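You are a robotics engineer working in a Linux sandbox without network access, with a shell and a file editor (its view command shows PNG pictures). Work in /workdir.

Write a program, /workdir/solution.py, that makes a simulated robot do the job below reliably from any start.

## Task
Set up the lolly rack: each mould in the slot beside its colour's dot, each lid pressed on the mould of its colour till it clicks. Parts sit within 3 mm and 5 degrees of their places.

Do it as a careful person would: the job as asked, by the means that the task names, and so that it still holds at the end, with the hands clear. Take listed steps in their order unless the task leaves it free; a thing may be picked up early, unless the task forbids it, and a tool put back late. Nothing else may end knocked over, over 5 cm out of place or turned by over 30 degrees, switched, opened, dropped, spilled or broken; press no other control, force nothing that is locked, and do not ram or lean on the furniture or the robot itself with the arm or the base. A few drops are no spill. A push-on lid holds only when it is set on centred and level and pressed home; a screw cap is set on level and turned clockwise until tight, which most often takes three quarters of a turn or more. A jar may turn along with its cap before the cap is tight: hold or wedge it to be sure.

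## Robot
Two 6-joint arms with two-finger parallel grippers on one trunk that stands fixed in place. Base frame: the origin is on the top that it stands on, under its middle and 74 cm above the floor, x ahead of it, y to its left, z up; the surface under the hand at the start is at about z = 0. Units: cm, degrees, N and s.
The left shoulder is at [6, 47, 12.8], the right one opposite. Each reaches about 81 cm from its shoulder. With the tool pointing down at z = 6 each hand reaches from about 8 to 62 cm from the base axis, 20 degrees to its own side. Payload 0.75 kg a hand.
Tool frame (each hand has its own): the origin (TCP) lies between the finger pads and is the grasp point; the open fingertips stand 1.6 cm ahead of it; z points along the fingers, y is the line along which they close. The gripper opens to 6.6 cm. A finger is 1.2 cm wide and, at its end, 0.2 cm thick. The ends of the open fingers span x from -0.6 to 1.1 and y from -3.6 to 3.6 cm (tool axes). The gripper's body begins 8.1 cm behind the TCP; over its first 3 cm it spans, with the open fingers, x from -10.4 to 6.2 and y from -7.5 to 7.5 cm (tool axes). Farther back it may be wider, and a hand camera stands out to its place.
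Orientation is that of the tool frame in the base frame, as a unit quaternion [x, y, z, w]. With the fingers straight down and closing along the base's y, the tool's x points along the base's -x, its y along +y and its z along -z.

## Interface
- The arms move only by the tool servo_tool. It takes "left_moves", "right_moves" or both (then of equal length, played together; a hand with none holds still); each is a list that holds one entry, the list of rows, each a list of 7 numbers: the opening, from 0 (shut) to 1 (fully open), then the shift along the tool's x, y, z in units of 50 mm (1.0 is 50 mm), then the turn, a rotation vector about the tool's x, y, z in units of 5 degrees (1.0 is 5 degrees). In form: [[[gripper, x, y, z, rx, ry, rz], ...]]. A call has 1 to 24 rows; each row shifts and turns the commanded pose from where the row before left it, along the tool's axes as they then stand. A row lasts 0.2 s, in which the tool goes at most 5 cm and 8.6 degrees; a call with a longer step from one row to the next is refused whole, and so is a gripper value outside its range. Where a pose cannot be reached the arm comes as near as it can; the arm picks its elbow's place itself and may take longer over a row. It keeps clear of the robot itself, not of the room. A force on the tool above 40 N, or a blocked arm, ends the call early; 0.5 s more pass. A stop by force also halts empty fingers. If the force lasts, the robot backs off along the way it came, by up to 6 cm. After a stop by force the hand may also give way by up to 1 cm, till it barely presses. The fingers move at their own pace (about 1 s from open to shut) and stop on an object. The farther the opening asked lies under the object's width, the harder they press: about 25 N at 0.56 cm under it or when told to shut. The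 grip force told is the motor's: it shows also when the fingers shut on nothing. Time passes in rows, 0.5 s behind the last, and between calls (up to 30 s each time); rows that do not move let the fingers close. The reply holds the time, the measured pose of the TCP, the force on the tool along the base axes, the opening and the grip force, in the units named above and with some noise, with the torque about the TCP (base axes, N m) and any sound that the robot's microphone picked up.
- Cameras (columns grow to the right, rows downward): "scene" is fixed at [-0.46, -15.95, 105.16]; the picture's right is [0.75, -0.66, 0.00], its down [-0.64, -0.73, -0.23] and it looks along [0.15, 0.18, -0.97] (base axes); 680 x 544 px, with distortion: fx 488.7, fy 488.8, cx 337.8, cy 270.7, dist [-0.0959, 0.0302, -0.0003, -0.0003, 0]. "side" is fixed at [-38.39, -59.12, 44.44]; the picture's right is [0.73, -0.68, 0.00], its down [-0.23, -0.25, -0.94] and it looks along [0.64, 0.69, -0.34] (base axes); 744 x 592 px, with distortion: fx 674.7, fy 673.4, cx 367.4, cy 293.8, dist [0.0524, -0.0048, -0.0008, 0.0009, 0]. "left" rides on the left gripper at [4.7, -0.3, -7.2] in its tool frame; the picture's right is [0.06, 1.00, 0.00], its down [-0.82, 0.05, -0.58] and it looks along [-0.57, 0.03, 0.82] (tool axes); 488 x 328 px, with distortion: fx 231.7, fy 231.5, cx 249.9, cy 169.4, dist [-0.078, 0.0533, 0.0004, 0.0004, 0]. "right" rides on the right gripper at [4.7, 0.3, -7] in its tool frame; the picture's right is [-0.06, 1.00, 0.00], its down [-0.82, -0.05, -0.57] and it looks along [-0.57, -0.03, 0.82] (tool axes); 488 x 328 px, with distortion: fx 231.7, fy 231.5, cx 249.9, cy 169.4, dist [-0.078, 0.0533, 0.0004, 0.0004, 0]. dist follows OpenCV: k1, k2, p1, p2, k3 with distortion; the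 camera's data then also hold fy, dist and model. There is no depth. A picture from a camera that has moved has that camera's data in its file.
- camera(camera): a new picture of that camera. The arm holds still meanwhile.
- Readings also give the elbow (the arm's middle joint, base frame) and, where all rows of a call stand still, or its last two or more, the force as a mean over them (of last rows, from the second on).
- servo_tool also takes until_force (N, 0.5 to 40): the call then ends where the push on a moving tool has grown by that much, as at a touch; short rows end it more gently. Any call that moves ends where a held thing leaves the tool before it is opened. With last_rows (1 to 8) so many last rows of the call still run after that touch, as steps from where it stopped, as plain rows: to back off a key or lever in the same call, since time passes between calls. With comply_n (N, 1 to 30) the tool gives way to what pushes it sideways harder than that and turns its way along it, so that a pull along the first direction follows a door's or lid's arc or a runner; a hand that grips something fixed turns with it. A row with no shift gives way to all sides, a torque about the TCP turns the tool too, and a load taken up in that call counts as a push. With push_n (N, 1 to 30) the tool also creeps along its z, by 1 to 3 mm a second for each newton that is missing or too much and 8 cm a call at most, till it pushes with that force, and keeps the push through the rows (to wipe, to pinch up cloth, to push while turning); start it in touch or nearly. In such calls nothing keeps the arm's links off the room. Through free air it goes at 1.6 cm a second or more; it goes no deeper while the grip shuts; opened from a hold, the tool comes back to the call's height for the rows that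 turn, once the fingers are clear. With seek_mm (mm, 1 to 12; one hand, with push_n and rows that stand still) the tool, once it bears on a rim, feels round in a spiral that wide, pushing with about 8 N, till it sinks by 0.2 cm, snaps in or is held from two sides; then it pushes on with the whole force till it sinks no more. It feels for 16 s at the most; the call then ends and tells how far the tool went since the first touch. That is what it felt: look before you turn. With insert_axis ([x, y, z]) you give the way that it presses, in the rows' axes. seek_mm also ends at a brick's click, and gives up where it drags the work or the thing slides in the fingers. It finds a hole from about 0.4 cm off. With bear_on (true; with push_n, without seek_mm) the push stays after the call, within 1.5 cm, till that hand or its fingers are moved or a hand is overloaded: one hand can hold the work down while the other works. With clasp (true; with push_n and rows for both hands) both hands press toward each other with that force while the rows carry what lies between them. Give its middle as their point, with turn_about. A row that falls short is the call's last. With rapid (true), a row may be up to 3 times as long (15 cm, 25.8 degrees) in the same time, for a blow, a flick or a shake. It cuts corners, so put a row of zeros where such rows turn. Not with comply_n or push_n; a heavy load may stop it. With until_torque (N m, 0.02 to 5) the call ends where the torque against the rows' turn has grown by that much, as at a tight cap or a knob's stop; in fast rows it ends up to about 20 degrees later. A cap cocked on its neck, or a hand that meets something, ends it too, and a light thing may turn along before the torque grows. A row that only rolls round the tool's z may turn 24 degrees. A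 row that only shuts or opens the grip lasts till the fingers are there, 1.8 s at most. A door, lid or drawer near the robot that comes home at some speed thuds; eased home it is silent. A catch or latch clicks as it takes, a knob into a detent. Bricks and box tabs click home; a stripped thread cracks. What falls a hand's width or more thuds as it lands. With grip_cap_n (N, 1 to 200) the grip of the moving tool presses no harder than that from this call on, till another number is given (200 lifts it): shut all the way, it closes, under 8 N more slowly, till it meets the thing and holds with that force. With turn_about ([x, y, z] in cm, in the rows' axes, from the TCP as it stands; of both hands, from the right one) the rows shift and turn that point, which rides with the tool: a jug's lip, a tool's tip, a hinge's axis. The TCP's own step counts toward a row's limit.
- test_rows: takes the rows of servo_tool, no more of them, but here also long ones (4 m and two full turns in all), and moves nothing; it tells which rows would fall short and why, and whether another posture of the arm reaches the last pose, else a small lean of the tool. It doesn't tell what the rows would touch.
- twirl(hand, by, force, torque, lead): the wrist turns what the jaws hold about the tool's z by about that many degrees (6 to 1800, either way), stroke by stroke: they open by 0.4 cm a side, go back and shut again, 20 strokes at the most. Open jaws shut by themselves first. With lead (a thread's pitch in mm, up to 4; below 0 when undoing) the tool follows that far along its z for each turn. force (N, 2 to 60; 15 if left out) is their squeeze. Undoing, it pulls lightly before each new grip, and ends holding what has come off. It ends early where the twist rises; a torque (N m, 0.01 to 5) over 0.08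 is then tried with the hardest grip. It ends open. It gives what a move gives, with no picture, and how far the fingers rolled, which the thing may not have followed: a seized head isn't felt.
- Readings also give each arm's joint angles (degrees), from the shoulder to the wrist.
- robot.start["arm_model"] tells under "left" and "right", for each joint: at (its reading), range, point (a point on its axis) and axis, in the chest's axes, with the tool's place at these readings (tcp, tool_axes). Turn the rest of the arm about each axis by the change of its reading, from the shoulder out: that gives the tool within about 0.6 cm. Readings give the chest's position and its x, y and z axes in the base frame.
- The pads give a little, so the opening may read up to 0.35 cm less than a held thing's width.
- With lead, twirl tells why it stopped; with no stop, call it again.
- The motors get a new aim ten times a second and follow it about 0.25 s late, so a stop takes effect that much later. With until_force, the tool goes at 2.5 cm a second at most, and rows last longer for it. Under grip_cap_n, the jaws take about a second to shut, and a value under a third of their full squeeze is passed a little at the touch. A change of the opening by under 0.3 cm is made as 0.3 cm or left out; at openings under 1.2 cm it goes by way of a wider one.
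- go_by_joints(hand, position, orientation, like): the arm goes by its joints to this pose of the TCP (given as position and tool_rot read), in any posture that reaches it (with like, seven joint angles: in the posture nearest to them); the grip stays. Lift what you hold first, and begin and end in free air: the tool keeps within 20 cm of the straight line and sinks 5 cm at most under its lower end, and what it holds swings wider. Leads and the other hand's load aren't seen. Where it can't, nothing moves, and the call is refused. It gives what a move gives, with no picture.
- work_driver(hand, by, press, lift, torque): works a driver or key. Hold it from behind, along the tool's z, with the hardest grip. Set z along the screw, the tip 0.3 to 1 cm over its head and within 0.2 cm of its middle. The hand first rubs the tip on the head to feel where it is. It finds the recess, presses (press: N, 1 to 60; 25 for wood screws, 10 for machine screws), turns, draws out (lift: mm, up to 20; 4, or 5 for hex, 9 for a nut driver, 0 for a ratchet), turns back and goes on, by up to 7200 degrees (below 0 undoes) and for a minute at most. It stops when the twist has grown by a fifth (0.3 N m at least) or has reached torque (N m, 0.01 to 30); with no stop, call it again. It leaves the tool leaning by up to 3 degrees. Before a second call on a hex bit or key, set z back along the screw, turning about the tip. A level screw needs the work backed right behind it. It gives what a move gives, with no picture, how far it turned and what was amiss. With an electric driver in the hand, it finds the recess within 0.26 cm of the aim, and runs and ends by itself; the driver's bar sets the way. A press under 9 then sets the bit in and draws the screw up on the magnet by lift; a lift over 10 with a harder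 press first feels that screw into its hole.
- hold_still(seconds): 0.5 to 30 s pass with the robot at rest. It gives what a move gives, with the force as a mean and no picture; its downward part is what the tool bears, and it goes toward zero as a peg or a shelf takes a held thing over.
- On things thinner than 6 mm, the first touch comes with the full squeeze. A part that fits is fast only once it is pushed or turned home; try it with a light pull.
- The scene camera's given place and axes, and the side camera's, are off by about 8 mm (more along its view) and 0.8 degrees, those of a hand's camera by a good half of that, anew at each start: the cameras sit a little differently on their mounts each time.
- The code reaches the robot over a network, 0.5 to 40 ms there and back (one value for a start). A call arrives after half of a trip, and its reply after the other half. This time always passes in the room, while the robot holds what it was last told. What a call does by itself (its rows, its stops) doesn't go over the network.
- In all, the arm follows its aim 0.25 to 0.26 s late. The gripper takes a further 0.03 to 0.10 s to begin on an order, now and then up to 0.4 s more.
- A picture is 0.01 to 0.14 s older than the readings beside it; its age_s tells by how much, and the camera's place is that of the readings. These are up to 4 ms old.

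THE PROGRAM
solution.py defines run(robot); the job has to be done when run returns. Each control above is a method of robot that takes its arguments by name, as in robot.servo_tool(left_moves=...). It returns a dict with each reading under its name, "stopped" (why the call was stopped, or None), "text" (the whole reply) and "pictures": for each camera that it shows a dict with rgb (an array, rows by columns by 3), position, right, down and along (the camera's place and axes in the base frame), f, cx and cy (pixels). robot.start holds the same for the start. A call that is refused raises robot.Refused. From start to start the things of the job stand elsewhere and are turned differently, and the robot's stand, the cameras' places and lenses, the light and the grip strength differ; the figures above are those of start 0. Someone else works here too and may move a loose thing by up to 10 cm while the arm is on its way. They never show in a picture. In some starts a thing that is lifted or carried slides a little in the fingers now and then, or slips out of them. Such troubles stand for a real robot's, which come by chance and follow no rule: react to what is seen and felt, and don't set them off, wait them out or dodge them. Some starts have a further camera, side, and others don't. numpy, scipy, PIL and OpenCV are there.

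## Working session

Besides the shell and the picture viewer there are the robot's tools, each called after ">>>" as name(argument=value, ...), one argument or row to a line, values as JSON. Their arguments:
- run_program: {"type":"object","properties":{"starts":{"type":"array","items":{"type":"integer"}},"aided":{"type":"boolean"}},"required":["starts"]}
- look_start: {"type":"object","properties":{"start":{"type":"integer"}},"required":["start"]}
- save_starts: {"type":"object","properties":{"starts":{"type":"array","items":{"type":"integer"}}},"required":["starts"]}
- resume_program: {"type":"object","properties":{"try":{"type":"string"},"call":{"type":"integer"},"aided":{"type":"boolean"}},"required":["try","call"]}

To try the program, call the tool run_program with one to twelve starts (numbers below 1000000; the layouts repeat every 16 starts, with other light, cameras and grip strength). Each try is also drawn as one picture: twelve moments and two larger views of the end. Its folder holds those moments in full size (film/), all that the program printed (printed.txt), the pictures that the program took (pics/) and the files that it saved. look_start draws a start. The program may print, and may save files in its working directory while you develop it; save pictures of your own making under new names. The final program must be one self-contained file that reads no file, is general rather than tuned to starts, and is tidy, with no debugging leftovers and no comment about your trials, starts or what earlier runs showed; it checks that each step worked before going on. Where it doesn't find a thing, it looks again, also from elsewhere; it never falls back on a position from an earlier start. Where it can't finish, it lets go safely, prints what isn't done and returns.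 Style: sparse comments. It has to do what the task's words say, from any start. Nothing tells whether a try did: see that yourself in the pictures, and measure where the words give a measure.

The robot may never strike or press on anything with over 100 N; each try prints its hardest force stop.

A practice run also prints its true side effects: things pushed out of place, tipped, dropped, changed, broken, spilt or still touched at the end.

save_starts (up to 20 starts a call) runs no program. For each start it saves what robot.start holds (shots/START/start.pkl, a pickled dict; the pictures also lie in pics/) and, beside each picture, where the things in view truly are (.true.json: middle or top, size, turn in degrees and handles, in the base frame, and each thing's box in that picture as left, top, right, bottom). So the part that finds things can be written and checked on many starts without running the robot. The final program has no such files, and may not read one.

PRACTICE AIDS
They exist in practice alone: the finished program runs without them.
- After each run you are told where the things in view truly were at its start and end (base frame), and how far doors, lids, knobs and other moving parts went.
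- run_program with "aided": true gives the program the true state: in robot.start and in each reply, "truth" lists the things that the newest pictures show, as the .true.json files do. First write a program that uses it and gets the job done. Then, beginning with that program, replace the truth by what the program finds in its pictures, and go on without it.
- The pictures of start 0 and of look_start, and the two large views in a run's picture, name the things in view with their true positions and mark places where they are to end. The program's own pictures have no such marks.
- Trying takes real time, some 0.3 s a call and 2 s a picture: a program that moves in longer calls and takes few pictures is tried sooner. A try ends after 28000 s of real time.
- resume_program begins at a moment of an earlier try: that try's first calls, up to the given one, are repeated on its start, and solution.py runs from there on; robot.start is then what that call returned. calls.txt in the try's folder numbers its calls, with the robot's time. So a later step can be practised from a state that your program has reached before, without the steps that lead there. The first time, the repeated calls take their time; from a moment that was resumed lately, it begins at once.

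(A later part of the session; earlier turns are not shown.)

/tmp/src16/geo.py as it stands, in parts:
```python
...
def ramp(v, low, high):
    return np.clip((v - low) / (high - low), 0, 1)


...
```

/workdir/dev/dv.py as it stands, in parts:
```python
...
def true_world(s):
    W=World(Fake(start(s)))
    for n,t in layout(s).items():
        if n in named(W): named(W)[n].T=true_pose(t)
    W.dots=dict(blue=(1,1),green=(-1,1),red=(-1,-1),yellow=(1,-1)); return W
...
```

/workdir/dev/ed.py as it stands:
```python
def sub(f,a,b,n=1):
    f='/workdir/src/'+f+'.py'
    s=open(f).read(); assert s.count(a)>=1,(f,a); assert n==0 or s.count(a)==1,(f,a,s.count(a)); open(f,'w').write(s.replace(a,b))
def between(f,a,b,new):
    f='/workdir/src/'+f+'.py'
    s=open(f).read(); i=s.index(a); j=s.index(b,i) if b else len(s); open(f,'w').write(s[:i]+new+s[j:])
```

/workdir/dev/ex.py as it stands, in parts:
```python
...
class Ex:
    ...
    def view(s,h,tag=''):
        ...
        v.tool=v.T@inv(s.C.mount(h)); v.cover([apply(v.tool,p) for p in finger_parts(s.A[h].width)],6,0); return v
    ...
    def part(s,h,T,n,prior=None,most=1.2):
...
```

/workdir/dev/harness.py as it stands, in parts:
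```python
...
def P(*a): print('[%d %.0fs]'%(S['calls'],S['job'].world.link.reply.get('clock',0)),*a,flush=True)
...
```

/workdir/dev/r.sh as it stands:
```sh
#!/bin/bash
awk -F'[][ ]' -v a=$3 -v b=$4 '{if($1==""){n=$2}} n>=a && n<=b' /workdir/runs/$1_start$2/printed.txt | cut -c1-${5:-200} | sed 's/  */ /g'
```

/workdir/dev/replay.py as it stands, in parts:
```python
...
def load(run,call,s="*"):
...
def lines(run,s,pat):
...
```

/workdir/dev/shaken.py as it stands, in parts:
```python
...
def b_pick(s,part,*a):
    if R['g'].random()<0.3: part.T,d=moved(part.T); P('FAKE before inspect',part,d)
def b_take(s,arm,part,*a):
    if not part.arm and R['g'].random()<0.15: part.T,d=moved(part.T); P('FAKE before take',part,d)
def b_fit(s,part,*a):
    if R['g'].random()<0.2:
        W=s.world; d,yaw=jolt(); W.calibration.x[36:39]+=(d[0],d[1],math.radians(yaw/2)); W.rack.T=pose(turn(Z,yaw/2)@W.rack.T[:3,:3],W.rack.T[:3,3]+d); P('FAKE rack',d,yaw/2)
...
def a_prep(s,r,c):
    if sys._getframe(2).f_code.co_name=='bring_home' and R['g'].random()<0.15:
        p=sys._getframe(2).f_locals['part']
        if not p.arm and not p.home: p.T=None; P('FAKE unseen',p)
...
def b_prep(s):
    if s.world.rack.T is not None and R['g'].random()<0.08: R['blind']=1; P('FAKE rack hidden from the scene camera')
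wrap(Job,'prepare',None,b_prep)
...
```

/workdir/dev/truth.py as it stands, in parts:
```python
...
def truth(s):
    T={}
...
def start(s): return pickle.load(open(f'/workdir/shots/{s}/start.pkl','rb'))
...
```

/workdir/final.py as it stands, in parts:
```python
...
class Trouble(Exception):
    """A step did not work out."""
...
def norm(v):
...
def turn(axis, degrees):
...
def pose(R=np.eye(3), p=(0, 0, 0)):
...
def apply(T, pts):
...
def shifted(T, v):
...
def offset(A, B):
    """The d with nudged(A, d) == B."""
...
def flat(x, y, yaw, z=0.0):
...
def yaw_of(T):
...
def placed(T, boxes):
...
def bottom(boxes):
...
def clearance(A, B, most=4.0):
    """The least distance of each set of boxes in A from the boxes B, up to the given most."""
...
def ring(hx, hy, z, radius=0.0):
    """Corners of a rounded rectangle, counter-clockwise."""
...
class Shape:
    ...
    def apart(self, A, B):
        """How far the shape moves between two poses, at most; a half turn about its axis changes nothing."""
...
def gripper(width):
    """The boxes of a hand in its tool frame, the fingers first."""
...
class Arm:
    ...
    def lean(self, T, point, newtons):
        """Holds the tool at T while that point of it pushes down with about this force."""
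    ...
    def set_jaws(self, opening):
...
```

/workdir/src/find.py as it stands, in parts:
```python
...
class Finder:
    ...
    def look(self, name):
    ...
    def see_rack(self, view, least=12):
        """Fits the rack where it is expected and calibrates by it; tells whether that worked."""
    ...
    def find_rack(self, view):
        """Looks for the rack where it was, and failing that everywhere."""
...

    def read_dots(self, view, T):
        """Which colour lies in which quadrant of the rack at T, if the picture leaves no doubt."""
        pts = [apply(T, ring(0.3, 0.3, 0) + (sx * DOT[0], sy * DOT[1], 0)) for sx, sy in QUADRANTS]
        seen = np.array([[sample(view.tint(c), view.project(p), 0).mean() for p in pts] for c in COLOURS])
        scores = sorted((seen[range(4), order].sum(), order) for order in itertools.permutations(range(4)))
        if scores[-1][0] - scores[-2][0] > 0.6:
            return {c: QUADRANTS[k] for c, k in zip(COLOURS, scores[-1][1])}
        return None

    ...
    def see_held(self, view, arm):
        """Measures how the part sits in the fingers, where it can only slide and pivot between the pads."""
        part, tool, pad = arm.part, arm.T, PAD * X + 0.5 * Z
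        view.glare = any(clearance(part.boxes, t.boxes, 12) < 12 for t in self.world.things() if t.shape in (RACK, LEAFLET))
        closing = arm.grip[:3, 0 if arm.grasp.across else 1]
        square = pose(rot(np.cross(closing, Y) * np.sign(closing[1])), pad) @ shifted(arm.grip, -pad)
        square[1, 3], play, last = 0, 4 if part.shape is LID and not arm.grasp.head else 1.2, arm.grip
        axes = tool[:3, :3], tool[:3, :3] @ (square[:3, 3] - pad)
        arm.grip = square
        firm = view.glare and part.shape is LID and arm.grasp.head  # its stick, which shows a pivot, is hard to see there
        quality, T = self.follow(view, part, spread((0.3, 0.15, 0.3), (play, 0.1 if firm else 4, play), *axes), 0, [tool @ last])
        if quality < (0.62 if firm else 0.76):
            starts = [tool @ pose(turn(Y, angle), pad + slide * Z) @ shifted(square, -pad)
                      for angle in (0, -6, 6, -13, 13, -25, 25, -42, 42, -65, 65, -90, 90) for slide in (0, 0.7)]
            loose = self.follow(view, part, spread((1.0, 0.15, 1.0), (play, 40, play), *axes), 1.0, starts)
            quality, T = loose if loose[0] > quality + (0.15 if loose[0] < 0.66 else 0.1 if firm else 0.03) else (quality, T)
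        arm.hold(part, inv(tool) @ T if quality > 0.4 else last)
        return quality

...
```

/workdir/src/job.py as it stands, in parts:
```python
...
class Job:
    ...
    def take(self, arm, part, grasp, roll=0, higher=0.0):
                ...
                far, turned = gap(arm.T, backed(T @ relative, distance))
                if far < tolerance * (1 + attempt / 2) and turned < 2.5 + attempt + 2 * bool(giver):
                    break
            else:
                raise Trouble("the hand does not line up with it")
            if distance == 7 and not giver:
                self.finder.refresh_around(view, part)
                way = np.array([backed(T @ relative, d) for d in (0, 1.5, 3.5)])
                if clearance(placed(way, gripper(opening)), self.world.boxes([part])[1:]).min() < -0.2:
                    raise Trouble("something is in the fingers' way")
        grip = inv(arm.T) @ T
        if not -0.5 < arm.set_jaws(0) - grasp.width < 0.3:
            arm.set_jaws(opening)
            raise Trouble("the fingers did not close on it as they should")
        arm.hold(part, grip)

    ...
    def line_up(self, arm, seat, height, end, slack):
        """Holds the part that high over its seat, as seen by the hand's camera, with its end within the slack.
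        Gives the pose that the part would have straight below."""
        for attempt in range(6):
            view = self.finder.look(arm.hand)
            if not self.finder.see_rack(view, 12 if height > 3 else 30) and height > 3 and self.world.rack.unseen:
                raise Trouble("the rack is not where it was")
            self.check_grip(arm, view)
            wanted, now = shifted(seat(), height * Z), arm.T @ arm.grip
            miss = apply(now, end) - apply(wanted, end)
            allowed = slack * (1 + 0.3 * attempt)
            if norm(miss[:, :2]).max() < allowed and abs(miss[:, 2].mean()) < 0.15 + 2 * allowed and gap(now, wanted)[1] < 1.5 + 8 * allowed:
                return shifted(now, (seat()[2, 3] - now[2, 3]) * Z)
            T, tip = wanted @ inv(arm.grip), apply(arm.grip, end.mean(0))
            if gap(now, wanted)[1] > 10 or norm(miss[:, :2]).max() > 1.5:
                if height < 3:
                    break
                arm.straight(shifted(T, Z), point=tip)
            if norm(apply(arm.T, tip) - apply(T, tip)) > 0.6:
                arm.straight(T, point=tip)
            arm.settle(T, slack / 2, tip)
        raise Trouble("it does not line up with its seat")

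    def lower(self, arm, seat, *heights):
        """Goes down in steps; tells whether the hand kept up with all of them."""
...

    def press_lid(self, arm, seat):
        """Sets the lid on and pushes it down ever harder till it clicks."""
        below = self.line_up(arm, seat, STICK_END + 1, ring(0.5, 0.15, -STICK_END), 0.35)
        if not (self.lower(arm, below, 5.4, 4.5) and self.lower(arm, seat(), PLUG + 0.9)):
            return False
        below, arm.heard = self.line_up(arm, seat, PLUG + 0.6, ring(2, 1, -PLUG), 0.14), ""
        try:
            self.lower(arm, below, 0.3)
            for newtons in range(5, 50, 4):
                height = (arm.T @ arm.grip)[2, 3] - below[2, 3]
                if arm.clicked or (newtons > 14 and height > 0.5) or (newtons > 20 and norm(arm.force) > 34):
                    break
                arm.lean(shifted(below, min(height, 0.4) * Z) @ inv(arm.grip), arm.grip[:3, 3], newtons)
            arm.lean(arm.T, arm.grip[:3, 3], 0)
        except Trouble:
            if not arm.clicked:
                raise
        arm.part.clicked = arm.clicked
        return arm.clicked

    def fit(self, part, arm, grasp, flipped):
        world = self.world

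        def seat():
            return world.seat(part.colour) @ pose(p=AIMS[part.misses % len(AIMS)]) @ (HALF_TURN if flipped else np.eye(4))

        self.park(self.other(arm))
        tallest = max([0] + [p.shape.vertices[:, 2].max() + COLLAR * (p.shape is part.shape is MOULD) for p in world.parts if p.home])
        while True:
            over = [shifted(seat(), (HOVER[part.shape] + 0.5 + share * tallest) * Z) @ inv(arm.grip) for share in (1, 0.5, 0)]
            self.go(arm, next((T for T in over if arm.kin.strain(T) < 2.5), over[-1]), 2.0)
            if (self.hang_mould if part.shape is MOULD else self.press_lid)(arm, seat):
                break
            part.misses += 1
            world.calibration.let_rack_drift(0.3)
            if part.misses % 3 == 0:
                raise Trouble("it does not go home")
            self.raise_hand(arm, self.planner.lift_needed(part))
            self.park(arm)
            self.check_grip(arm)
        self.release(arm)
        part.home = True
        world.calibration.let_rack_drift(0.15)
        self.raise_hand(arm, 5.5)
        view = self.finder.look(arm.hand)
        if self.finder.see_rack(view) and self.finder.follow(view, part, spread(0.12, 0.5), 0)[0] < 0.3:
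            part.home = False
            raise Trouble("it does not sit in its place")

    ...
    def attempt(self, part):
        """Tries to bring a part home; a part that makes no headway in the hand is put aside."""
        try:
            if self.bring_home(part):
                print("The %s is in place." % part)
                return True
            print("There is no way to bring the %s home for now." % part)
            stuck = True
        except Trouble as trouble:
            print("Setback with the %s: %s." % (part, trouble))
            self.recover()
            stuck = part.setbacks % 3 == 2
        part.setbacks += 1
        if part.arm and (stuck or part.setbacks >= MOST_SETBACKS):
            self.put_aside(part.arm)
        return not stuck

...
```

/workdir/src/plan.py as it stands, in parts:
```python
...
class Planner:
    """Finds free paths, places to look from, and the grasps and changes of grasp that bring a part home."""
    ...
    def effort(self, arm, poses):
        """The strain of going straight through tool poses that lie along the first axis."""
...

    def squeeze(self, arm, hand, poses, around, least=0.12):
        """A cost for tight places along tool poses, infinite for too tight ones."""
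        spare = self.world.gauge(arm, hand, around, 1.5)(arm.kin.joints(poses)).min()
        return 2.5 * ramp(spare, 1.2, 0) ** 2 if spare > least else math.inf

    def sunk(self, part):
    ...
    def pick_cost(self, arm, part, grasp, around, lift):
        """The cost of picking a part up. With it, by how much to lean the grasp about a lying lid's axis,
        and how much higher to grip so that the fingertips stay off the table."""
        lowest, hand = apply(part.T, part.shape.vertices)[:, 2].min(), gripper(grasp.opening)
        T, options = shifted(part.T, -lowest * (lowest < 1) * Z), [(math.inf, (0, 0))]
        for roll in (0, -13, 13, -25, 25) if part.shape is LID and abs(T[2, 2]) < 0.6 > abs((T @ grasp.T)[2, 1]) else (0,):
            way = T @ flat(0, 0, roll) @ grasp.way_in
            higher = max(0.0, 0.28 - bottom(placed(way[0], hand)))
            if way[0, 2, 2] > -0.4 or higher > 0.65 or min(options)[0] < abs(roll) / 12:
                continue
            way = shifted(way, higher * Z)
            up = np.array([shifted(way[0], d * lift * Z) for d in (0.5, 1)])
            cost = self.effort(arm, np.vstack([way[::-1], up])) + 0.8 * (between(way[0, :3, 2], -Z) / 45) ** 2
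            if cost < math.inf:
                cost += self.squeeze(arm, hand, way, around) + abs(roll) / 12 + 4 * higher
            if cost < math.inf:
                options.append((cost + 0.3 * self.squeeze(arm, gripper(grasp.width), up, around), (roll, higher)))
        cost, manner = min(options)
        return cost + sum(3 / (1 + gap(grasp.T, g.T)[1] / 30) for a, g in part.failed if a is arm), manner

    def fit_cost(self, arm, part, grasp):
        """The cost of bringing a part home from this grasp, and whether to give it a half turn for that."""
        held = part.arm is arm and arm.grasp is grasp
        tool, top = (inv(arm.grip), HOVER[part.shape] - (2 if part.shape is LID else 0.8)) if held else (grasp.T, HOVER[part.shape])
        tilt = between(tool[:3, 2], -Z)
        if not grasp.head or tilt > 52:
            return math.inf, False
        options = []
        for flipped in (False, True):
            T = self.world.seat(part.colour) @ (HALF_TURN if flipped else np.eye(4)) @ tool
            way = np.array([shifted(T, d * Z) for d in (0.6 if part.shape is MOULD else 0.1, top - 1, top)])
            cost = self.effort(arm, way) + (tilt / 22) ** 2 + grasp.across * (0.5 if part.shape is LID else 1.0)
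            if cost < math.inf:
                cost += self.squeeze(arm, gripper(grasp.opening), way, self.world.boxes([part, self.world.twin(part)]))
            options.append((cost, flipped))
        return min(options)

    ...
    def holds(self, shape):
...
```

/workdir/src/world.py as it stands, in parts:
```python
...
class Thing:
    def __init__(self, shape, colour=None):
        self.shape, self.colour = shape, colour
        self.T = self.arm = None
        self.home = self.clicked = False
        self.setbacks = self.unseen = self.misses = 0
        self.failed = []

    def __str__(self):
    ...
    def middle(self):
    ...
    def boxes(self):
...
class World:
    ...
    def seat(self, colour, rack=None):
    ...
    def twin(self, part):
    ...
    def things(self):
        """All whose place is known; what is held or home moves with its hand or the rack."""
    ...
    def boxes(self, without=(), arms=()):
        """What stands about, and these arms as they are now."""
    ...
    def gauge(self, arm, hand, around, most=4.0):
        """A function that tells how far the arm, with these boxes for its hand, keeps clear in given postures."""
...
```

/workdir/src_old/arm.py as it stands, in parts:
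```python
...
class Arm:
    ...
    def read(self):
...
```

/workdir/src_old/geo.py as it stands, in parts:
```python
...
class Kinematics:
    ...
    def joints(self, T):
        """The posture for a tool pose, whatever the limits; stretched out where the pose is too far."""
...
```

```bash
cd /workdir && cat > dev/pv.py <<'E'
import re,glob,sys,numpy as np
rows=[]
for f in sorted(glob.glob('/workdir/runs/%s_start*/printed.txt'%sys.argv[1])):
    L=open(f).read().splitlines(); cur=None
    for l in L:
        if re.search(r'plan \w+ mould fit',l): cur=dict(f=f[14:25],ch=[],tilt=[],q=[],ok=True,c=l.split()[3],dz=0)
        elif cur is not None:
            m=re.search(r'held \w+ mould q ([\d.]+) w [\d.]+ change \[(.*?)\] vs (\S+) \[(.*?)\].*tilt (\d+)',l)
            if m: cur['ch'].append(float(m[2].split()[4])); cur['tilt'].append(int(m[5])); cur['g']=m[3]; cur['q'].append(float(m[1])); cur['dz']=float(m[4].split()[2])
            m=re.search(r'down z .*F \[(.*?)\] off \[(.*?)\]',l)
            if m:
                cur['F']=max(cur.get('F',0),float(m[1].split()[2]))
                if 'n' not in cur: cur['n']=len(cur['ch'])
            if 'in place' in l or 'Setback' in l:
                if 'n' in cur: rows.append(cur)
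                cur=None
for ax in 'xy':
    R=[r for r in rows if r['g'][1]==ax]
    ch=np.array([sum(r['ch'][:r['n']]) for r in R]); t=np.array([r['tilt'][r['n']-1] for r in R])
    print(ax,len(R),'change mean %.2f sd %.2f'%(ch.mean(),ch.std()),'tilt',np.bincount(t),'retries',sum(len(r['ch'])>r['n'] for r in R))
    for r,c,tt in zip(R,ch,t):
        if abs(c)>1.5 or tt>2 or len(r['ch'])>r['n']: print('  ',r['f'],r['c'],r['g'],'dz',r['dz'],'ch %.1f'%c,'tilts',r['tilt'],'F',r['F'],'RETRY'*(len(r['ch'])>r['n']))
E
python3 dev/pv.py '01[678]'
```

```text
x 14 change mean -0.59 sd 1.62 tilt [3 4 5 2] retries 4
   016_start15 yellow Hx-14 dz 0.3 ch 4.4 tilts [5, 0] F 0.8 
   016_start22 blue Hx7 dz 0.6 ch -1.2 tilts [0, 1, 1, 1, 10, 1, 2, 1, 2] F 5.5 RETRY
   016_start4/ blue Hx7 dz 1.31 ch -2.1 tilts [2, 2, 7, 0, 2, 2, 3, 3, 6] F 0 RETRY
   017_start38 red Hx14 dz 0.11 ch -0.8 tilts [1, 2, 3, 3] F 1.6 
   018_start52 blue Hx7 dz 1.51 ch -1.8 tilts [1, 3, 8, 2, 3, 6, 0, 3] F 12.8 RETRY
   018_start52 blue Hx7 dz 1.41 ch -2.4 tilts [1, 2, 10, 0, 2] F 11.4 RETRY
   018_start55 blue Hx0 dz 0.08 ch -1.6 tilts [1, 2] F 1.5 
y 133 change mean -0.17 sd 0.58 tilt [58 70  3  1  1] retries 9
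   016_start12 green Hy0 dz 0.42 ch 0.2 tilts [0, 0, 0, 0, 1, 1, 0, 1] F 12.2 RETRY
   016_start12 red Hy7 dz 0.77 ch -0.1 tilts [1, 0, 0, 0, 1, 1, 0, 0, 3, 1, 0] F 12.1 RETRY
   016_start13 yellow Hy0 dz 0.1 ch -0.1 tilts [1, 1, 1, 1, 1, 1] F 6.9 RETRY
   016_start2/ blue Hy0 dz 0.2 ch -0.1 tilts [0, 0, 0, 1, 1, 0, 1, 1, 0] F 9.3 RETRY
   016_start2/ red Hy0 dz 0.04 ch -0.3 tilts [1, 1, 1, 1, 2, 1, 1, 1, 1, 1, 1, 3, 1, 0] F 11.5 RETRY
   016_start21 red Hy0 dz 0.75 ch -0.1 tilts [1, 0, 1, 0, 1, 1, 1, 0, 0, 0, 0] F 1.7 RETRY
   016_start4/ blue Hy7 dz 0.06 ch -2.5 tilts [2, 1] F 4.8 
   016_start4/ yellow Hy0 dz 0.99 ch -0.1 tilts [0, 1, 1, 1, 2, 0, 1] F 6.1 RETRY
   016_start7/ blue Hy7 dz 0.35 ch 1.7 tilts [0, 2, 2, 1, 2] F 0.8 
   017_start36 green Hy0 dz 0.88 ch 2.8 tilts [3, 1] F 1.1 
   017_start47 green Hy7 dz 0.12 ch -1.9 tilts [1, 1] F 0.9 
   018_start48 green Hy14 dz 0.11 ch -2.5 tilts [1, 4, 15, 0, 1, 1] F 11.5 RETRY
   018_start48 red Hy7 dz 0.69 ch -1.6 tilts [0, 1, 2, 3, 7, 0, 1, 1, 0] F 9.3 RETRY
   018_start52 red Hy-7 dz 1.03 ch -2.1 tilts [2, 1] F 0.7 
```

```bash
cd /workdir && python3 - <<'E'
import sys; sys.path.insert(0,'dev')
from ed import *
sub('find',"""        view.glare = any(clearance(part.boxes, t.boxes, 12) < 12 for t in self.world.things() if t.shape in (RACK, LEAFLET))
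""","""        white = min([12] + [clearance(part.boxes, t.boxes, 12) for t in self.world.things() if t.shape in (RACK, LEAFLET)])
        view.glare = white < 12
""")
sub('find',"""        firm = view.glare and part.shape is LID and arm.grasp.head  # its stick, which shows a pivot, is hard to see there
""","""        firm = arm.grasp.head and white < (12 if part.shape is LID else 5)  # the far end, which shows a pivot, mirrors white things
""")
sub('job',"""            for newtons in range(5, 50, 4):""","""            for newtons in range(5, 60, 4):""")
sub('job',"""(newtons > 20 and norm(arm.force) > 34):""","""(newtons > 20 and norm(arm.force * (0.7, 0.7, 1)) > 33):""")
E
cat > dev/pv2.py <<'E'
from replay import *
np.set_printoptions(suppress=True,precision=2)
for run,s,calls in ((18,52,(58,74,90,108,124)),(18,48,None),(17,36,None),(16,15,None)):
    if calls is None: calls=[c for c,l in lines(run,s,r'held \w+ mould') if abs(float(re.search(r'change \[(.*?)\]',l)[1].split()[4]))>1.4]
    for c in calls:
        J,W,v=load(run,c,s); a=W.arms[v.name]; g=a.grip.copy(); J.finder.see_rack(v); q=J.finder.see_held(v,a); d=offset(g,a.grip)
        print(run,s,c,'q %.2f'%q,d[:3],np.degrees(d[3:]),[re.sub(' +',' ',l)[-130:] for k,l in lines(run,s,'held') if k==c][0].split('change')[-1][:50])
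E
cd dev && python3 pv2.py
```

```text
18 52 58 q 0.99 [-0.01 -0.    0.05] [ 0.15 -0.05  0.17]  [-0.02 -0. 0.09 -0.01 -1.94 0.08] vs Hx7 [ 0.07 -
18 52 74 q 0.84 [0.03 0.01 0.52] [ 0.57 -0.04  0.31]  [ 0.03 0. 0.61 0.49 -4.46 0.12] vs Hx7 [ 0.12 -0.
18 52 90 q 0.96 [-0.02  0.01  0.03] [ 0.69 -0.05  0.43]  [-0.03 0.01 0.08 0.39 -2.38 0.14] vs Hx7 [ 0.15 -
18 52 108 q 0.96 [-0.02  0.01  0.04] [ 0.4  -0.04  0.23]  [-0.03 0.01 0.1 0.4 -2.33 0.23] vs Hx7 [ 0.14 -0.
18 52 124 q 0.93 [-0.01  0.01  0.02] [ 0.12 -0.04  0.05]  [-0.05 0. 0.11 -0.11 -2.06 -0.13] vs Hx7 [ 0.12 -
18 48 91 q 0.82 [-0.15  0.08  0.26] [ 0.46 -1.82  0.13]  [-0.15 0.08 0.26 0.44 -1.81 0.13] vs Hy7 [-0.08 0
18 48 93 q 0.82 [ 0.    0.01 -0.01] [ 0.08 -0.01 -0.18]  [-0.13 0.06 0.25 -0.36 -2.93 0.94] vs Hy0 [-0.29 
18 48 108 q 0.87 [-0.01 -0.04 -0.31] [-0.19 11.12 -1.47]  [-0.01 -0.04 -0.31 -0.19 11.12 -1.47] vs Hy14 [-0
18 48 219 q 0.88 [ 0.1  -0.01  0.48] [ 0.03  1.57 -0.58]  [ 0.1 -0.01 0.48 0.03 1.57 -0.58] vs Hy7 [-0.02 0
17 36 79 q 0.74 [-0.02  0.03  0.72] [0.04 0.05 0.06]  [ 0.02 0.03 0.57 0.05 2.82 -0.08] vs Hy0 [-0.1 0.
16 15 98 q 0.78 [-0.13  0.03  0.27] [ 0.65 -2.22  0.53]  [-0.13 0.03 0.28 0.64 -2.21 0.52] vs Hy7 [ 0. 0.0
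16 15 140 q 0.79 [-0.08  0.03  0.12] [ 0.99 -0.01 -0.09]  [-0.09 0.02 0.1 0.46 4.32 -0.34] vs Hx-14 [-0.13 
16 15 172 q 0.69 [0.   0.   0.01] [ 0.91 -0.05 -0.18]  [-0.07 -0.01 0.15 -0.3 -1.87 -0.17] vs Hy7 [-0.06
```

```bash
cd /workdir && dev/r.sh 018 57 262 345 150 | grep -v -E "settle|lean" | sed 's/change//' | head -60
```

```text
[263 427s] see green lid q 0.76 [-0.07 0.07 0.05 -0.3 0.06 -1.53] 
[264 428s] shut 1.67
[266 430s] held green lid q 0.78 w 1.67  [-0. 0. 0.09 0.21 -1.16 -0.22] vs Hx45 [-0.02 0.05 -0.06 0.88 -1.28 0.91] true [38.8, -24.
[266 430s] plan green lid fit
[266 430s] FAKE rack [0.96 3.98 0. ] 1.4994736778308422
[269 437s] rack right False share 0.00 n 0 moved [0. 0. 0. 0. 0. 0.]
[269 437s] held green lid q 0.69 w 1.67  [ 0.01 -0. -0.04 -0.22 0. 0.15] vs Hx45 [-0.01 0.05 -0.1 0.67 -1.27 1.07] true [22.9, 26.3
[273 442s] rack right False share 0.00 n 0 moved [0. 0. 0. 0. 0. 0.]
[273 442s] held green lid q 0.73 w 1.67  [-0.01 -0. 0.03 0.07 0. 0.06] vs Hx45 [-0.02 0.04 -0.07 0.74 -1.27 1.13] true [22.8, 24.5
[274 442s] rack right False share 0.00 n 0 moved [0. 0. 0. 0. 0. 0.]
[274 442s] held green lid q 0.73 w 1.67  [ 0. 0. -0.03 -0.02 -0.01 0.02] vs Hx45 [-0.02 0.05 -0.1 0.72 -1.28 1.15] true [22.8, 24.5
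[275 442s] rack right False share 0.00 n 0 moved [0. 0. 0. 0. 0. 0.]
[275 442s] held green lid q 0.72 w 1.67  [ 0. 0. 0. -0.02 -0. -0.04] vs Hx45 [-0.02 0.05 -0.1 0.7 -1.28 1.11] true [22.8, 24.5
[276 442s] rack right False share 0.00 n 0 moved [0. 0. 0. 0. 0. 0.]
[276 442s] held green lid q 0.71 w 1.67  [ 0. -0. -0.02 -0.23 -0.01 0. ] vs Hx45 [-0.01 0.04 -0.12 0.46 -1.28 1.12] true [22.8, 24.5
[278 444s] rack right False share 0.00 n 0 moved [0. 0. 0. 0. 0. 0.]
[278 444s] held green lid q 0.76 w 1.67  [-0.01 0.01 0.09 0.6 0.01 0.07] vs Hx45 [-0.03 0.05 -0.03 1.06 -1.28 1.18] true [22.9, 24.7
[279 446s] down z 17.8 F [1.9 8.5 0.9] off [-0.03 0.03 -0.93 -0.45 0.23 -0.14]
[280 447s] down z 16.9 F [-0.7 -4.2 -1.3] off [-0.02 -0.05 -0.03 0.11 0.02 -0.23]
[281 450s] down z 14.0 F [-0.6 -2.1 -1.3] off [-0.08 -0.44 0.07 7.62 -0.03 0.07]
[282 450s] rack right False share 0.15 n 13 moved [-0.02 -1.43 1.71 0.75 -0.39 0.87]
[282 450s] held green lid q 0.62 w 1.67  [-0. -0.01 -0.01 -0.23 0.01 -0.01] vs Hx45 [-0.03 0.04 -0.04 0.84 -1.26 1.18] true [22.8, 25.4
[290 461s] rack right False share 0.35 n 19 moved [-0.53 -0.25 0.64 0.76 0.2 0.3 ]
[290 461s] held green lid q 0.60 w 1.67  [ 0.01 0.01 -0.07 -0.42 -0.02 0. ] vs Hx45 [-0.02 0.04 -0.12 0.41 -1.28 1.19] true [22.9, 25.4
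[298 472s] rack right False share 0.34 n 15 moved [0.06 0.04 0.32 0.2 0.11 0.03]
[298 472s] held green lid q 0.55 w 1.67  [-0.02 0.01 0.03 0.16 -0.01 0.1 ] vs Hx45 [-0.03 0.05 -0.09 0.57 -1.29 1.29] true [22.8, 25.4
[307 484s] rack right False share 0.31 n 15 moved [-0.08 -0.04 0.38 0.38 0.19 0.14]
[307 484s] held green lid q 0.70 w 1.67  [-0.09 0.01 0.02 0.37 3.51 0.42] vs Hx45 [-0.12 0.06 -0.07 0.99 2.22 1.69] true [22.8, 25.4
[316 495s] rack right False share 0.28 n 20 moved [-0.18 -0.13 0.65 0.59 -0.21 0.44]
[316 495s] held green lid q 0.61 w 1.67  [ 0.11 -0.01 -0.1 0.39 -0.02 0.28] vs Hx45 [-0.01 0.05 -0.17 1.37 2.2 1.98] true [22.9, 25.3
[317 499s] down z 12.7 F [-1. -5.3 -0.8] off [-0.19 0.02 0.54 1.88 0.13 0.27]
Setback with the green lid: what the right hand holds is not clear.
[335 524s] !!MOVED lolly rack [25.5, 17.2, 4.1] -> [25.2, 16.4, 4.1] -11.0 0
[335 524s] !!MOVED red mould [20.5, 15.3, 5.0] -> [20.3, 14.4, 5.0] 169.0 0
[335 524s] !!MOVED green mould [21.9, 21.1, 5.0] -> [21.4, 20.2, 5.0] 169.0 0
[335 524s] !!MOVED blue mould [30.5, 19.1, 5.0] -> [30.1, 18.6, 5.0] 169.0 0
[335 524s] !!MOVED blue lid [30.5, 19.1, 8.9] -> [30.1, 18.6, 8.9] 168.0 0
[341 533s] rack scene False share 0.37 n 49 moved [-0.23 0.76 -0. 0.01 0.08 2.6 ]
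[341 533s] rack scene True share 1.00 n 135 moved [ 0.01 -0.03 -0.03 0.01 0.08 -0.03]
[341 533s] survey gl:25,39/103 yl:25,-36/103 rl:24,-8/102 
[341 533s] plan green lid pick L Tx105 > hand over R Hx45 > fit
[344 540s] locate green lid q 0.99 (array([25.36, 38.74, 1.71]), 103) 0.22 true [25.4, 38.8, 1.8] yaw -30.0 tilt 103
[344 540s] rack left False share 0.00 n 0 moved [0. 0. 0. 0. 0. 0.]
[344 540s] plan green lid pick L Tx105 > hand over R Hx45 > fit
```

```bash
cd /workdir && cat > dev/fs.py <<'E'
import re,glob,sys,numpy as np
from collections import defaultdict
C=defaultdict(lambda:[0,0,0]); G=defaultdict(lambda:[0,0,0])
for f in sorted(glob.glob('/workdir/runs/%s_start*/printed.txt'%sys.argv[1])):
    cur=None
    for l in open(f):
        if re.search(r'plan \w+ lid fit',l): cur=dict(hov=0,near=0,down=0,first=0,fake=False,g='?')
        elif cur is not None:
            if 'FAKE' in l: cur['fake']=True
            m=re.search(r'rack (left|right) (\w+)',l)
            if m and not cur['first']: cur['near' if cur['down'] else 'hov']+=m[2]=='True'
            m=re.search(r'held .* vs (\S+)',l)
            if m and not cur['down']: cur['g']=m[1]
            if 'down z' in l: cur['down']+=1
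            if 'heard: snap' in l and not cur['first']: cur['first']=1
            if 'lean 0' in l and not cur['first']: cur['first']=-1
            if 'in place' in l or 'Setback' in l:
                if not cur['fake']:
                    for D,k in ((C,(cur['hov']>0,cur['near']>0)),(G,cur['g'])): D[k][0]+=1; D[k][1]+=cur['first']==1; D[k][2]+='in place' in l
                cur=None
print(dict(C)); print(sorted(G.items()))
E
python3 dev/fs.py '01[678]'
```

```text
{(True, True): [120, 104, 115], (True, False): [27, 26, 27], (False, False): [2, 0, 0]}
[('?', [2, 0, 0]), ('Hx-36', [1, 1, 1]), ('Hx-45', [1, 1, 1]), ('Hx14', [11, 8, 11]), ('Hx21', [7, 4, 5]), ('Hx28', [9, 7, 8]), ('Hx36', [4, 2, 3]), ('Hx7', [7, 7, 7]), ('Hy-14', [7, 7, 7]), ('Hy-7', [11, 10, 11]), ('Hy0', [32, 32, 32]), ('Hy14', [13, 12, 12]), ('Hy21', [3, 2, 3]), ('Hy28', [7, 7, 7]), ('Hy36', [1, 0, 1]), ('Hy7', [33, 30, 33])]
```

```bash
cd /workdir && python3 - <<'E'
import sys; sys.path.insert(0,'dev')
from ed import *
sub('job',"""            if not self.finder.see_rack(view, 12 if height > 3 else 30) and height > 3 and self.world.rack.unseen:
                raise Trouble("the rack is not where it was")""","""            seen = self.finder.see_rack(view, 12 if height > 3 else 30)
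            if not seen and height > 3 and (self.world.rack.unseen or (not attempt and self.finder.rack_moved())):
                raise Trouble("the rack is not where it was")""")
sub('find',"""    def read_dots(self""","""    def rack_moved(self):
        rack = self.world.rack
        before, found, rack.unseen = rack.T, self.find_rack(self.look("scene")), 0
        return found and RACK.apart(before, rack.T) > 1.5

    def read_dots(self""")
E
cat > dev/pl6.py <<'E'
from dv import *
rng=np.random.default_rng(int(sys.argv[1])); n=0; dead=[]; skips=0
for s in range(16):
    W=true_world(s); P=Planner(W)
    for m in W.moulds.values(): m.home=True
    T0={c:p.T.copy() for c,p in W.lids.items()}
    for k in range(6):
        for p in W.lids.values(): p.T=None; p.home=False
        for c,p in W.lids.items():
            if T0[c][2,2]>0.9: p.T=T0[c]
        for c,p in W.lids.items():
            while p.T is None:
                p.T=flat(*(T0[c][:2,3]+rng.normal(0,3,2)),rng.uniform(0,360))@RESTS[LID][0][0]
                if clearance(p.boxes,np.vstack([W.boxes([p])[1:],W.arms['right'].kin.base]),9)<0: p.T=None
        left=list(W.lids.values()); n+=1
        while left:
            for p in left:
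                around=W.boxes([p])
                if any(P.pick_cost(a,p,g,around,2.5)[0]<1e9 for a,g in P.holds(LID)[::-1]): p.home=True; left.remove(p); break
                skips+=1
            else:
                dead.append((s,[(p.middle[:2].round(),round(yaw_of(p.T)),[round(float(clearance(p.boxes,b,15)),1) for b in (W.holder.boxes,W.rack.boxes,W.leaflet.boxes,W.arms['right'].kin.base)]) for p in left])); break
print(n,'skips',skips,'dead',len(dead)); [print(d) for d in dead]
E
nproc; cd dev; (for s in 1 2 3 4; do python3 pl6.py $s > /tmp/pl6_$s.txt 2>&1 & done; wait); cat /tmp/pl6_*.txt
```

```text
2
96 skips 12 dead 3
(5, [(array([ 27., -20.]), 32, [1.6, 1.8, 12.1, 15.0])])
(6, [(array([ 23., -22.]), 115, [1.0, 5.4, 15.0, 12.6])])
(6, [(array([ 26., -20.]), -129, [0.1, 2.8, 15.0, 15.0]), (array([ 21., -19.]), -28, [1.8, 1.1, 15.0, 15.0])])
96 skips 1 dead 1
(5, [(array([ 30., -24.]), 102, [0.2, 5.7, 6.7, 15.0])])
96 skips 0 dead 0
96 skips 2 dead 0
```

```bash
cd /workdir/dev && cat > pl7.py <<'E'
from dv import *
from collections import Counter
rng=np.random.default_rng(int(sys.argv[1])); n=0; C=Counter()
def ok(P,arm,part,grasp,around,roll,twist,least=0.12):
    T=shifted(part.T,0*Z); hand=gripper(grasp.opening+abs(twist)/40)
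    if abs((T@grasp.T)[2,1])>0.6 and (roll or twist): return False
    way=T@flat(0,0,roll)@grasp.way_in
    c=apply(way[0],PAD*X+0.4*Z); way=pose(turn(Z,twist),c)@shifted(way,-c)
    higher=max(0,0.28-bottom(placed(way[0],hand)))
    if way[0,2,2]>-0.4 or higher>0.65: return False
    way=shifted(way,higher*Z); up=np.array([shifted(way[0],d*2.5*Z) for d in (0.5,1)])
    return P.effort(arm,np.vstack([way[::-1],up]))<1e9 and P.squeeze(arm,hand,way,around,least)<1e9 and P.squeeze(arm,gripper(grasp.width),up,around,least)<1e9
for s in (5,6,11,13,4,7,12,3):
    W=true_world(s); P=Planner(W); p=W.lids['red']
    for m in W.moulds.values(): m.home=True
    for c in ('blue','green','yellow'): W.lids[c].home=True
    k=0
    while k<60:
        T=flat(rng.uniform(10,52),rng.uniform(-40,-5),rng.uniform(0,360))@RESTS[LID][0][0]; p.T=T
        cl=clearance(p.boxes,np.vstack([W.boxes([p])[1:],W.arms['right'].kin.base]),9)
        ch=sorted(clearance(p.boxes,t.boxes,9) for t in (W.holder,W.rack,W.leaflet))
        if cl<0 or ch[0]>2 or ch[1]>6 or clearance(p.boxes,W.arms['right'].kin.base,9)<4: continue
        k+=1; n+=1
        around=W.boxes([p])
        if any(P.pick_cost(a,p,g,around,2.5)[0]<1e9 for a,g in P.holds(LID)[::-1]): continue
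        r=tuple(any(ok(P,a,p,g,around,*o) for a,g in P.holds(LID)[::-1] for o in opts) for opts in ([(r,0) for r in (36,-36)],[(r,0,-0.3) for r in (0,13,-13,25,-25)],[(r,t) for t in (20,-20) for r in (0,13,-13,25,-25)],[(r,t) for t in (35,-35) for r in (0,13,-13,25,-25)]))
        C[r]+=1
print(n,'(roll36,tight,tw20,tw35)',C)
E
(for s in 1 2; do timeout 550 python3 pl7.py $s & done; wait)
```

```text
480 (roll36,tight,tw20,tw35) Counter({(False, True, False, False): 2, (False, True, True, True): 2, (True, True, True, True): 1})
480 (roll36,tight,tw20,tw35) Counter({(False, True, True, True): 3, (True, True, True, True): 2, (False, False, False, False): 1, (False, False, False, True): 1, (False, True, False, False): 1})
```

```bash
cd /workdir && python3 - <<'E'
import sys; sys.path.insert(0,'dev')
from ed import *
sub('plan',"""    def squeeze(self, arm, hand, poses, around, least=0.12):
        \"\"\"A cost for tight places along tool poses, infinite for too tight ones.\"\"\"
        spare = self.world.gauge(arm, hand, around, 1.5)(arm.kin.joints(poses)).min()
        return 2.5 * ramp(spare, 1.2, 0) ** 2 if spare > least else math.inf
""","""    def squeeze(self, arm, hand, poses, around, least):
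        \"\"\"A cost for tight places along tool poses, infinite for too tight ones.\"\"\"
        spare = self.world.gauge(arm, hand, around, 1.5)(arm.kin.joints(poses)).min()
        return 2.5 * ramp(spare, 1.2, 0) ** 2 + 20 * max(0, -spare) if spare > least else math.inf
""")
sub('plan',"self.squeeze(arm, hand, way, around) +","self.squeeze(arm, hand, way, around, part.margin) +")
sub('plan',"options.append((cost + 0.3 * self.squeeze(arm, gripper(grasp.width), up, around), (roll, higher)))","options.append((cost + 0.3 * self.squeeze(arm, gripper(grasp.width), up, around, part.margin), (roll, higher)))")
sub('plan',"way, self.world.boxes([part, self.world.twin(part)]))","way, self.world.boxes([part, self.world.twin(part)]), part.margin)")
sub('world',"""        self.failed = []
""","""        self.failed = []  # the holds with which picking it up went wrong
        self.margin = 0.12  # the room that the hand's roomy boxes have to keep at its pick and its fit
""")
sub('job',"self.world.boxes([part])[1:]).min() < -0.2:","self.world.boxes([part])[1:]).min() < part.margin - 0.3:")
sub('job',"""            stuck = True
""","""            stuck, part.margin = True, max(-0.35, part.margin - 0.16)
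""")
E
sed -i "s/sys._getframe(2).f_code.co_name=='bring_home'/sys._getframe(3).f_code.co_name=='bring_home'/; s/sys._getframe(2).f_locals/sys._getframe(3).f_locals/" dev/shaken.py
cat src/geo.py | head -170
```

```text
"""Sets up the lolly rack: each mould in the slot by its colour's dot, then each lid pressed onto its mould."""

import heapq
import itertools
import math

import cv2
import numpy as np
from scipy.spatial.transform import Rotation

X, Y, Z = np.eye(3)
HANDS = ("left", "right")
OTHER = {"left": "right", "right": "left"}


class Trouble(Exception):
    """A step did not work out."""


# Poses are 4 x 4 matrices in cm; small changes are six numbers: a shift and a rotation vector.

def norm(v):
    return np.linalg.norm(v, axis=-1)


def unit(v):
    v = np.asarray(v, float)
    return v / np.maximum(norm(v), 1e-12)[..., None]


def rot(vec):
    return cv2.Rodrigues(np.asarray(vec, float).reshape(3, 1))[0]


def rotvec(R):
    return Rotation.from_matrix(R).as_rotvec()


def turn(axis, degrees):
    return rot(unit(axis) * math.radians(degrees))


def between(a, b):
    return np.degrees(np.arccos(np.clip((unit(a) * unit(b)).sum(-1), -1, 1)))


def pose(R=np.eye(3), p=(0, 0, 0)):
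    T = np.zeros(np.broadcast_shapes(np.shape(R)[:-2], np.shape(p)[:-1]) + (4, 4))
    T[..., :3, :3], T[..., :3, 3], T[..., 3, 3] = R, p, 1
    return T


def inv(T):
    return pose(T[:3, :3].T, -T[:3, :3].T @ T[:3, 3])


def apply(T, pts):
    return np.asarray(pts, float) @ T[:3, :3].T + T[:3, 3]


def shifted(T, v):
    return pose(T[..., :3, :3], T[..., :3, 3] + v)


def backed(T, distance):
    return shifted(T, -distance * T[..., :3, 2])


def nudged(T, d):
    """T shifted by d[:3] and turned about its own origin by d[3:], both in the outer frame."""
    return pose(rot(d[3:]) @ T[:3, :3], T[:3, 3] + d[:3])


def offset(A, B):
    """The d with nudged(A, d) == B."""
    return np.concatenate([B[:3, 3] - A[:3, 3], rotvec(B[:3, :3] @ A[:3, :3].T)])


def gap(A, B):
    """Distance in cm and angle in degrees between poses."""
    cosine = ((A[..., :3, :3] * B[..., :3, :3]).sum((-1, -2)) - 1) / 2
    return norm(A[..., :3, 3] - B[..., :3, 3]), np.degrees(np.arccos(np.clip(cosine, -1, 1)))


def line(A, B, count):
    """So many poses from A, which is left out, to B."""
    d = offset(A, B)
    return np.array([nudged(A, d * (i + 1) / count) for i in range(count)])


def flat(x, y, yaw, z=0.0):
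    return pose(turn(Z, yaw), (x, y, z))


def yaw_of(T):
    return math.degrees(math.atan2(T[1, 0], T[0, 0]))


def spread(shift, degrees, R=np.eye(3), lever=np.zeros(3)):
    """Covariance of a pose from its deviations along and about the axes R; the lever leads from the pivot to it."""
    both = np.block([[R, np.cross(R.T, lever).T], [0 * R, R]])
    sigma = np.concatenate([np.broadcast_to(shift, 3), np.radians(np.broadcast_to(degrees, 3))])
    return both @ np.diag(sigma ** 2) @ both.T


def ramp(v, low, high):
    return np.clip((v - low) / (high - low), 0, 1)


def pointing(p, yaw, tilt=0.0, lean=0.0):
    """A tool pose with the fingers down, tipped toward the camera's heading (yaw) and leaned sideways."""
    return pose(turn(Z, yaw) @ turn(Y, -tilt) @ np.diag([-1.0, 1, -1]) @ turn(X, lean), p)


# A box is a pose whose last row holds its half sizes.

def box(x, y, z):
    low, high = np.array([x, y, z], float).T
    B = pose(p=(low + high) / 2)
    B[3, :3] = (high - low) / 2
    return B


def placed(T, boxes):
    T, boxes = np.asarray(T)[..., None, :, :], np.asarray(boxes)
    out = np.empty(T.shape[:-3] + boxes.shape)
    out[..., :3, :], out[..., 3, :] = T[..., :3, :3] @ boxes[:, :3], boxes[:, 3]
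    out[..., :3, 3] += T[..., :3, 3]
    return out


def corners(B):
    return apply(B, np.array(list(itertools.product((-1, 1), repeat=3))) * B[3, :3])


def bottom(boxes):
    return (boxes[..., 2, 3] - (np.abs(boxes[..., 2, :3]) * boxes[..., 3, :3]).sum(-1)).min(-1)


def separation(a, b):
    """Lower bounds on the distances between paired boxes, below zero where they overlap."""
    u, v = a[:, :3, :3].transpose(0, 2, 1), b[:, :3, :3].transpose(0, 2, 1)
    axes = np.concatenate([u, v, unit(np.cross(u[:, :, None], v[:, None]).reshape(-1, 9, 3) + 1e-6)], 1)
    apart = np.abs(axes @ (a[:, :3, 3:] - b[:, :3, 3:]))
    for c in (a, b):
        apart -= np.abs(axes @ c[:, :3, :3]) @ c[:, 3, :3, None]
    return apart.max((1, 2))


def clearance(A, B, most=4.0):
    """The least distance of each set of boxes in A from the boxes B, up to the given most."""
    each = A.reshape(-1, 4, 4)
    local = each[:, :3, 3] @ B[:, :3, :3] - B[:, None, :3, 3] @ B[:, :3, :3]
    j, i = np.nonzero(norm(np.maximum(np.abs(local) - B[:, None, 3, :3], 0)) - norm(each[:, 3, :3]) < most)
    least = np.full(len(each), float(most))
    np.minimum.at(least, i, separation(each[i], B[j]))
    return least.reshape(A.shape[:-2]).min(-1)


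def hidden(eye, pts, boxes):
    """Whether a box stands between the eye and each point."""
    start = (eye - boxes[:, None, :3, 3]) @ boxes[:, :3, :3]
    way = (pts - eye) @ boxes[:, :3, :3] + 1e-9
    t0, t1 = (-boxes[:, None, 3, :3] - start) / way, (boxes[:, None, 3, :3] - start) / way
    near, far = np.minimum(t0, t1).max(-1), np.maximum(t0, t1).min(-1)
    return ((near < far) & (near > 0) & (near < 1 - 0.3 / norm(pts - eye))).any(0)
```

```bash
cd /workdir && python3 - <<'E'
import sys; sys.path.insert(0,'dev')
from ed import *
between('job',"    def press_lid(","    def fit(self",'''    def push_lid(self, arm, below):
        """Pushes the lid down ever harder till it clicks, unless it stands on the rim."""
        self.lower(arm, below, 0.3)
        for newtons in range(5, 60, 4):
            height = (arm.T @ arm.grip)[2, 3] - below[2, 3]
            if arm.clicked or (newtons > 14 and height > 0.5) or (newtons > 20 and norm(arm.force * (0.7, 0.7, 1)) > 33):
                break
            arm.lean(shifted(below, min(height, 0.4) * Z) @ inv(arm.grip), arm.grip[:3, 3], newtons)
        arm.lean(arm.T, arm.grip[:3, 3], 0)

    def set_lid(self, arm, seat):
        arm.heard = ""
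        try:
            below = self.line_up(arm, seat, STICK_END + 1, ring(0.5, 0.15, -STICK_END), 0.35)
            if self.lower(arm, below, 5.4, 4.5) and self.lower(arm, seat(), PLUG + 0.9):
                self.push_lid(arm, self.line_up(arm, seat, PLUG + 0.6, ring(2, 1, -PLUG), 0.14))
        except Trouble:
            if not arm.clicked:
                raise
        arm.part.clicked = arm.clicked
        return arm.clicked

''')
sub('job',"else self.press_lid)","else self.set_lid)")
E
cat >> dev/shaken.py <<'E'
import plan as planmod
_follow=Arm.follow
def follow(s,path,*a,**k):
    g=R['g']
    if s.part and s.part.arm is s and not a and not k and R.get('drops',0)<2 and g.random()<0.17:
        R['drops']=R.get('drops',0)+1
        pts=[s.q,*path]; u=min(g.uniform(0.2,1.4),0.999)*len(path); i=int(u)
        _follow(s,list(path[:i])+[pts[i]+(pts[i+1]-pts[i])*(u-i)])
        P('FAKE drop',s.part,'at',s.T[:3,3]); s.set_jaws(min(WIDEST,s.width+1.5)); s.set_jaws(0); raise Trouble('fake drop')
    return _follow(s,path,*a,**k)
Arm.follow=follow
_run=run
def run(robot):
    if int(robot.start['left_position'][0]*100)%2: planmod.SET_DOWN=20; print('FAKE no set-down')
    _run(robot)
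E
sed -i "s/random()<0.3: part/random()<0.05: part/; s/random()<0.15: part.T,d/random()<0.03: part.T,d/; s/random()<0.2:$/random()<0.05:/; s/random()<0.08: R/random()<0.02: R/" dev/shaken.py; grep -n "random()" dev/shaken.py | cut -c1-110
sed -i 's/^        flush(); P(.END/        flush(); print("."*1500); P('"'"'END/' dev/harness.py; tail -3 dev/harness.py; python3 -c "import solution"
```

```text
10:    if R['g'].random()<0.05: part.T,d=moved(part.T); P('FAKE before inspect',part,d)
12:    if not part.arm and R['g'].random()<0.03: part.T,d=moved(part.T); P('FAKE before take',part,d)
14:    if R['g'].random()<0.05:
18:    if sys._getframe(3).f_code.co_name=='bring_home' and R['g'].random()<0.15:
23:    if s.world.rack.T is not None and R['g'].random()<0.02: R['blind']=1; P('FAKE rack hidden from the scen
38:    if s.part and s.part.arm is s and not a and not k and R.get('drops',0)<2 and g.random()<0.17:
    try: J.run()
    finally:
        flush(); print("."*1500); P('END real %.0fs cpu %.0fs'%(time.time()-t,time.process_time()),'setbacks',sum(p.setbacks for p in J.world.parts))
```

```bash
cd /workdir && sed -i 's/print("."\*1500)/print("."*2400)/' dev/harness.py
```

```text
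(no output)
```

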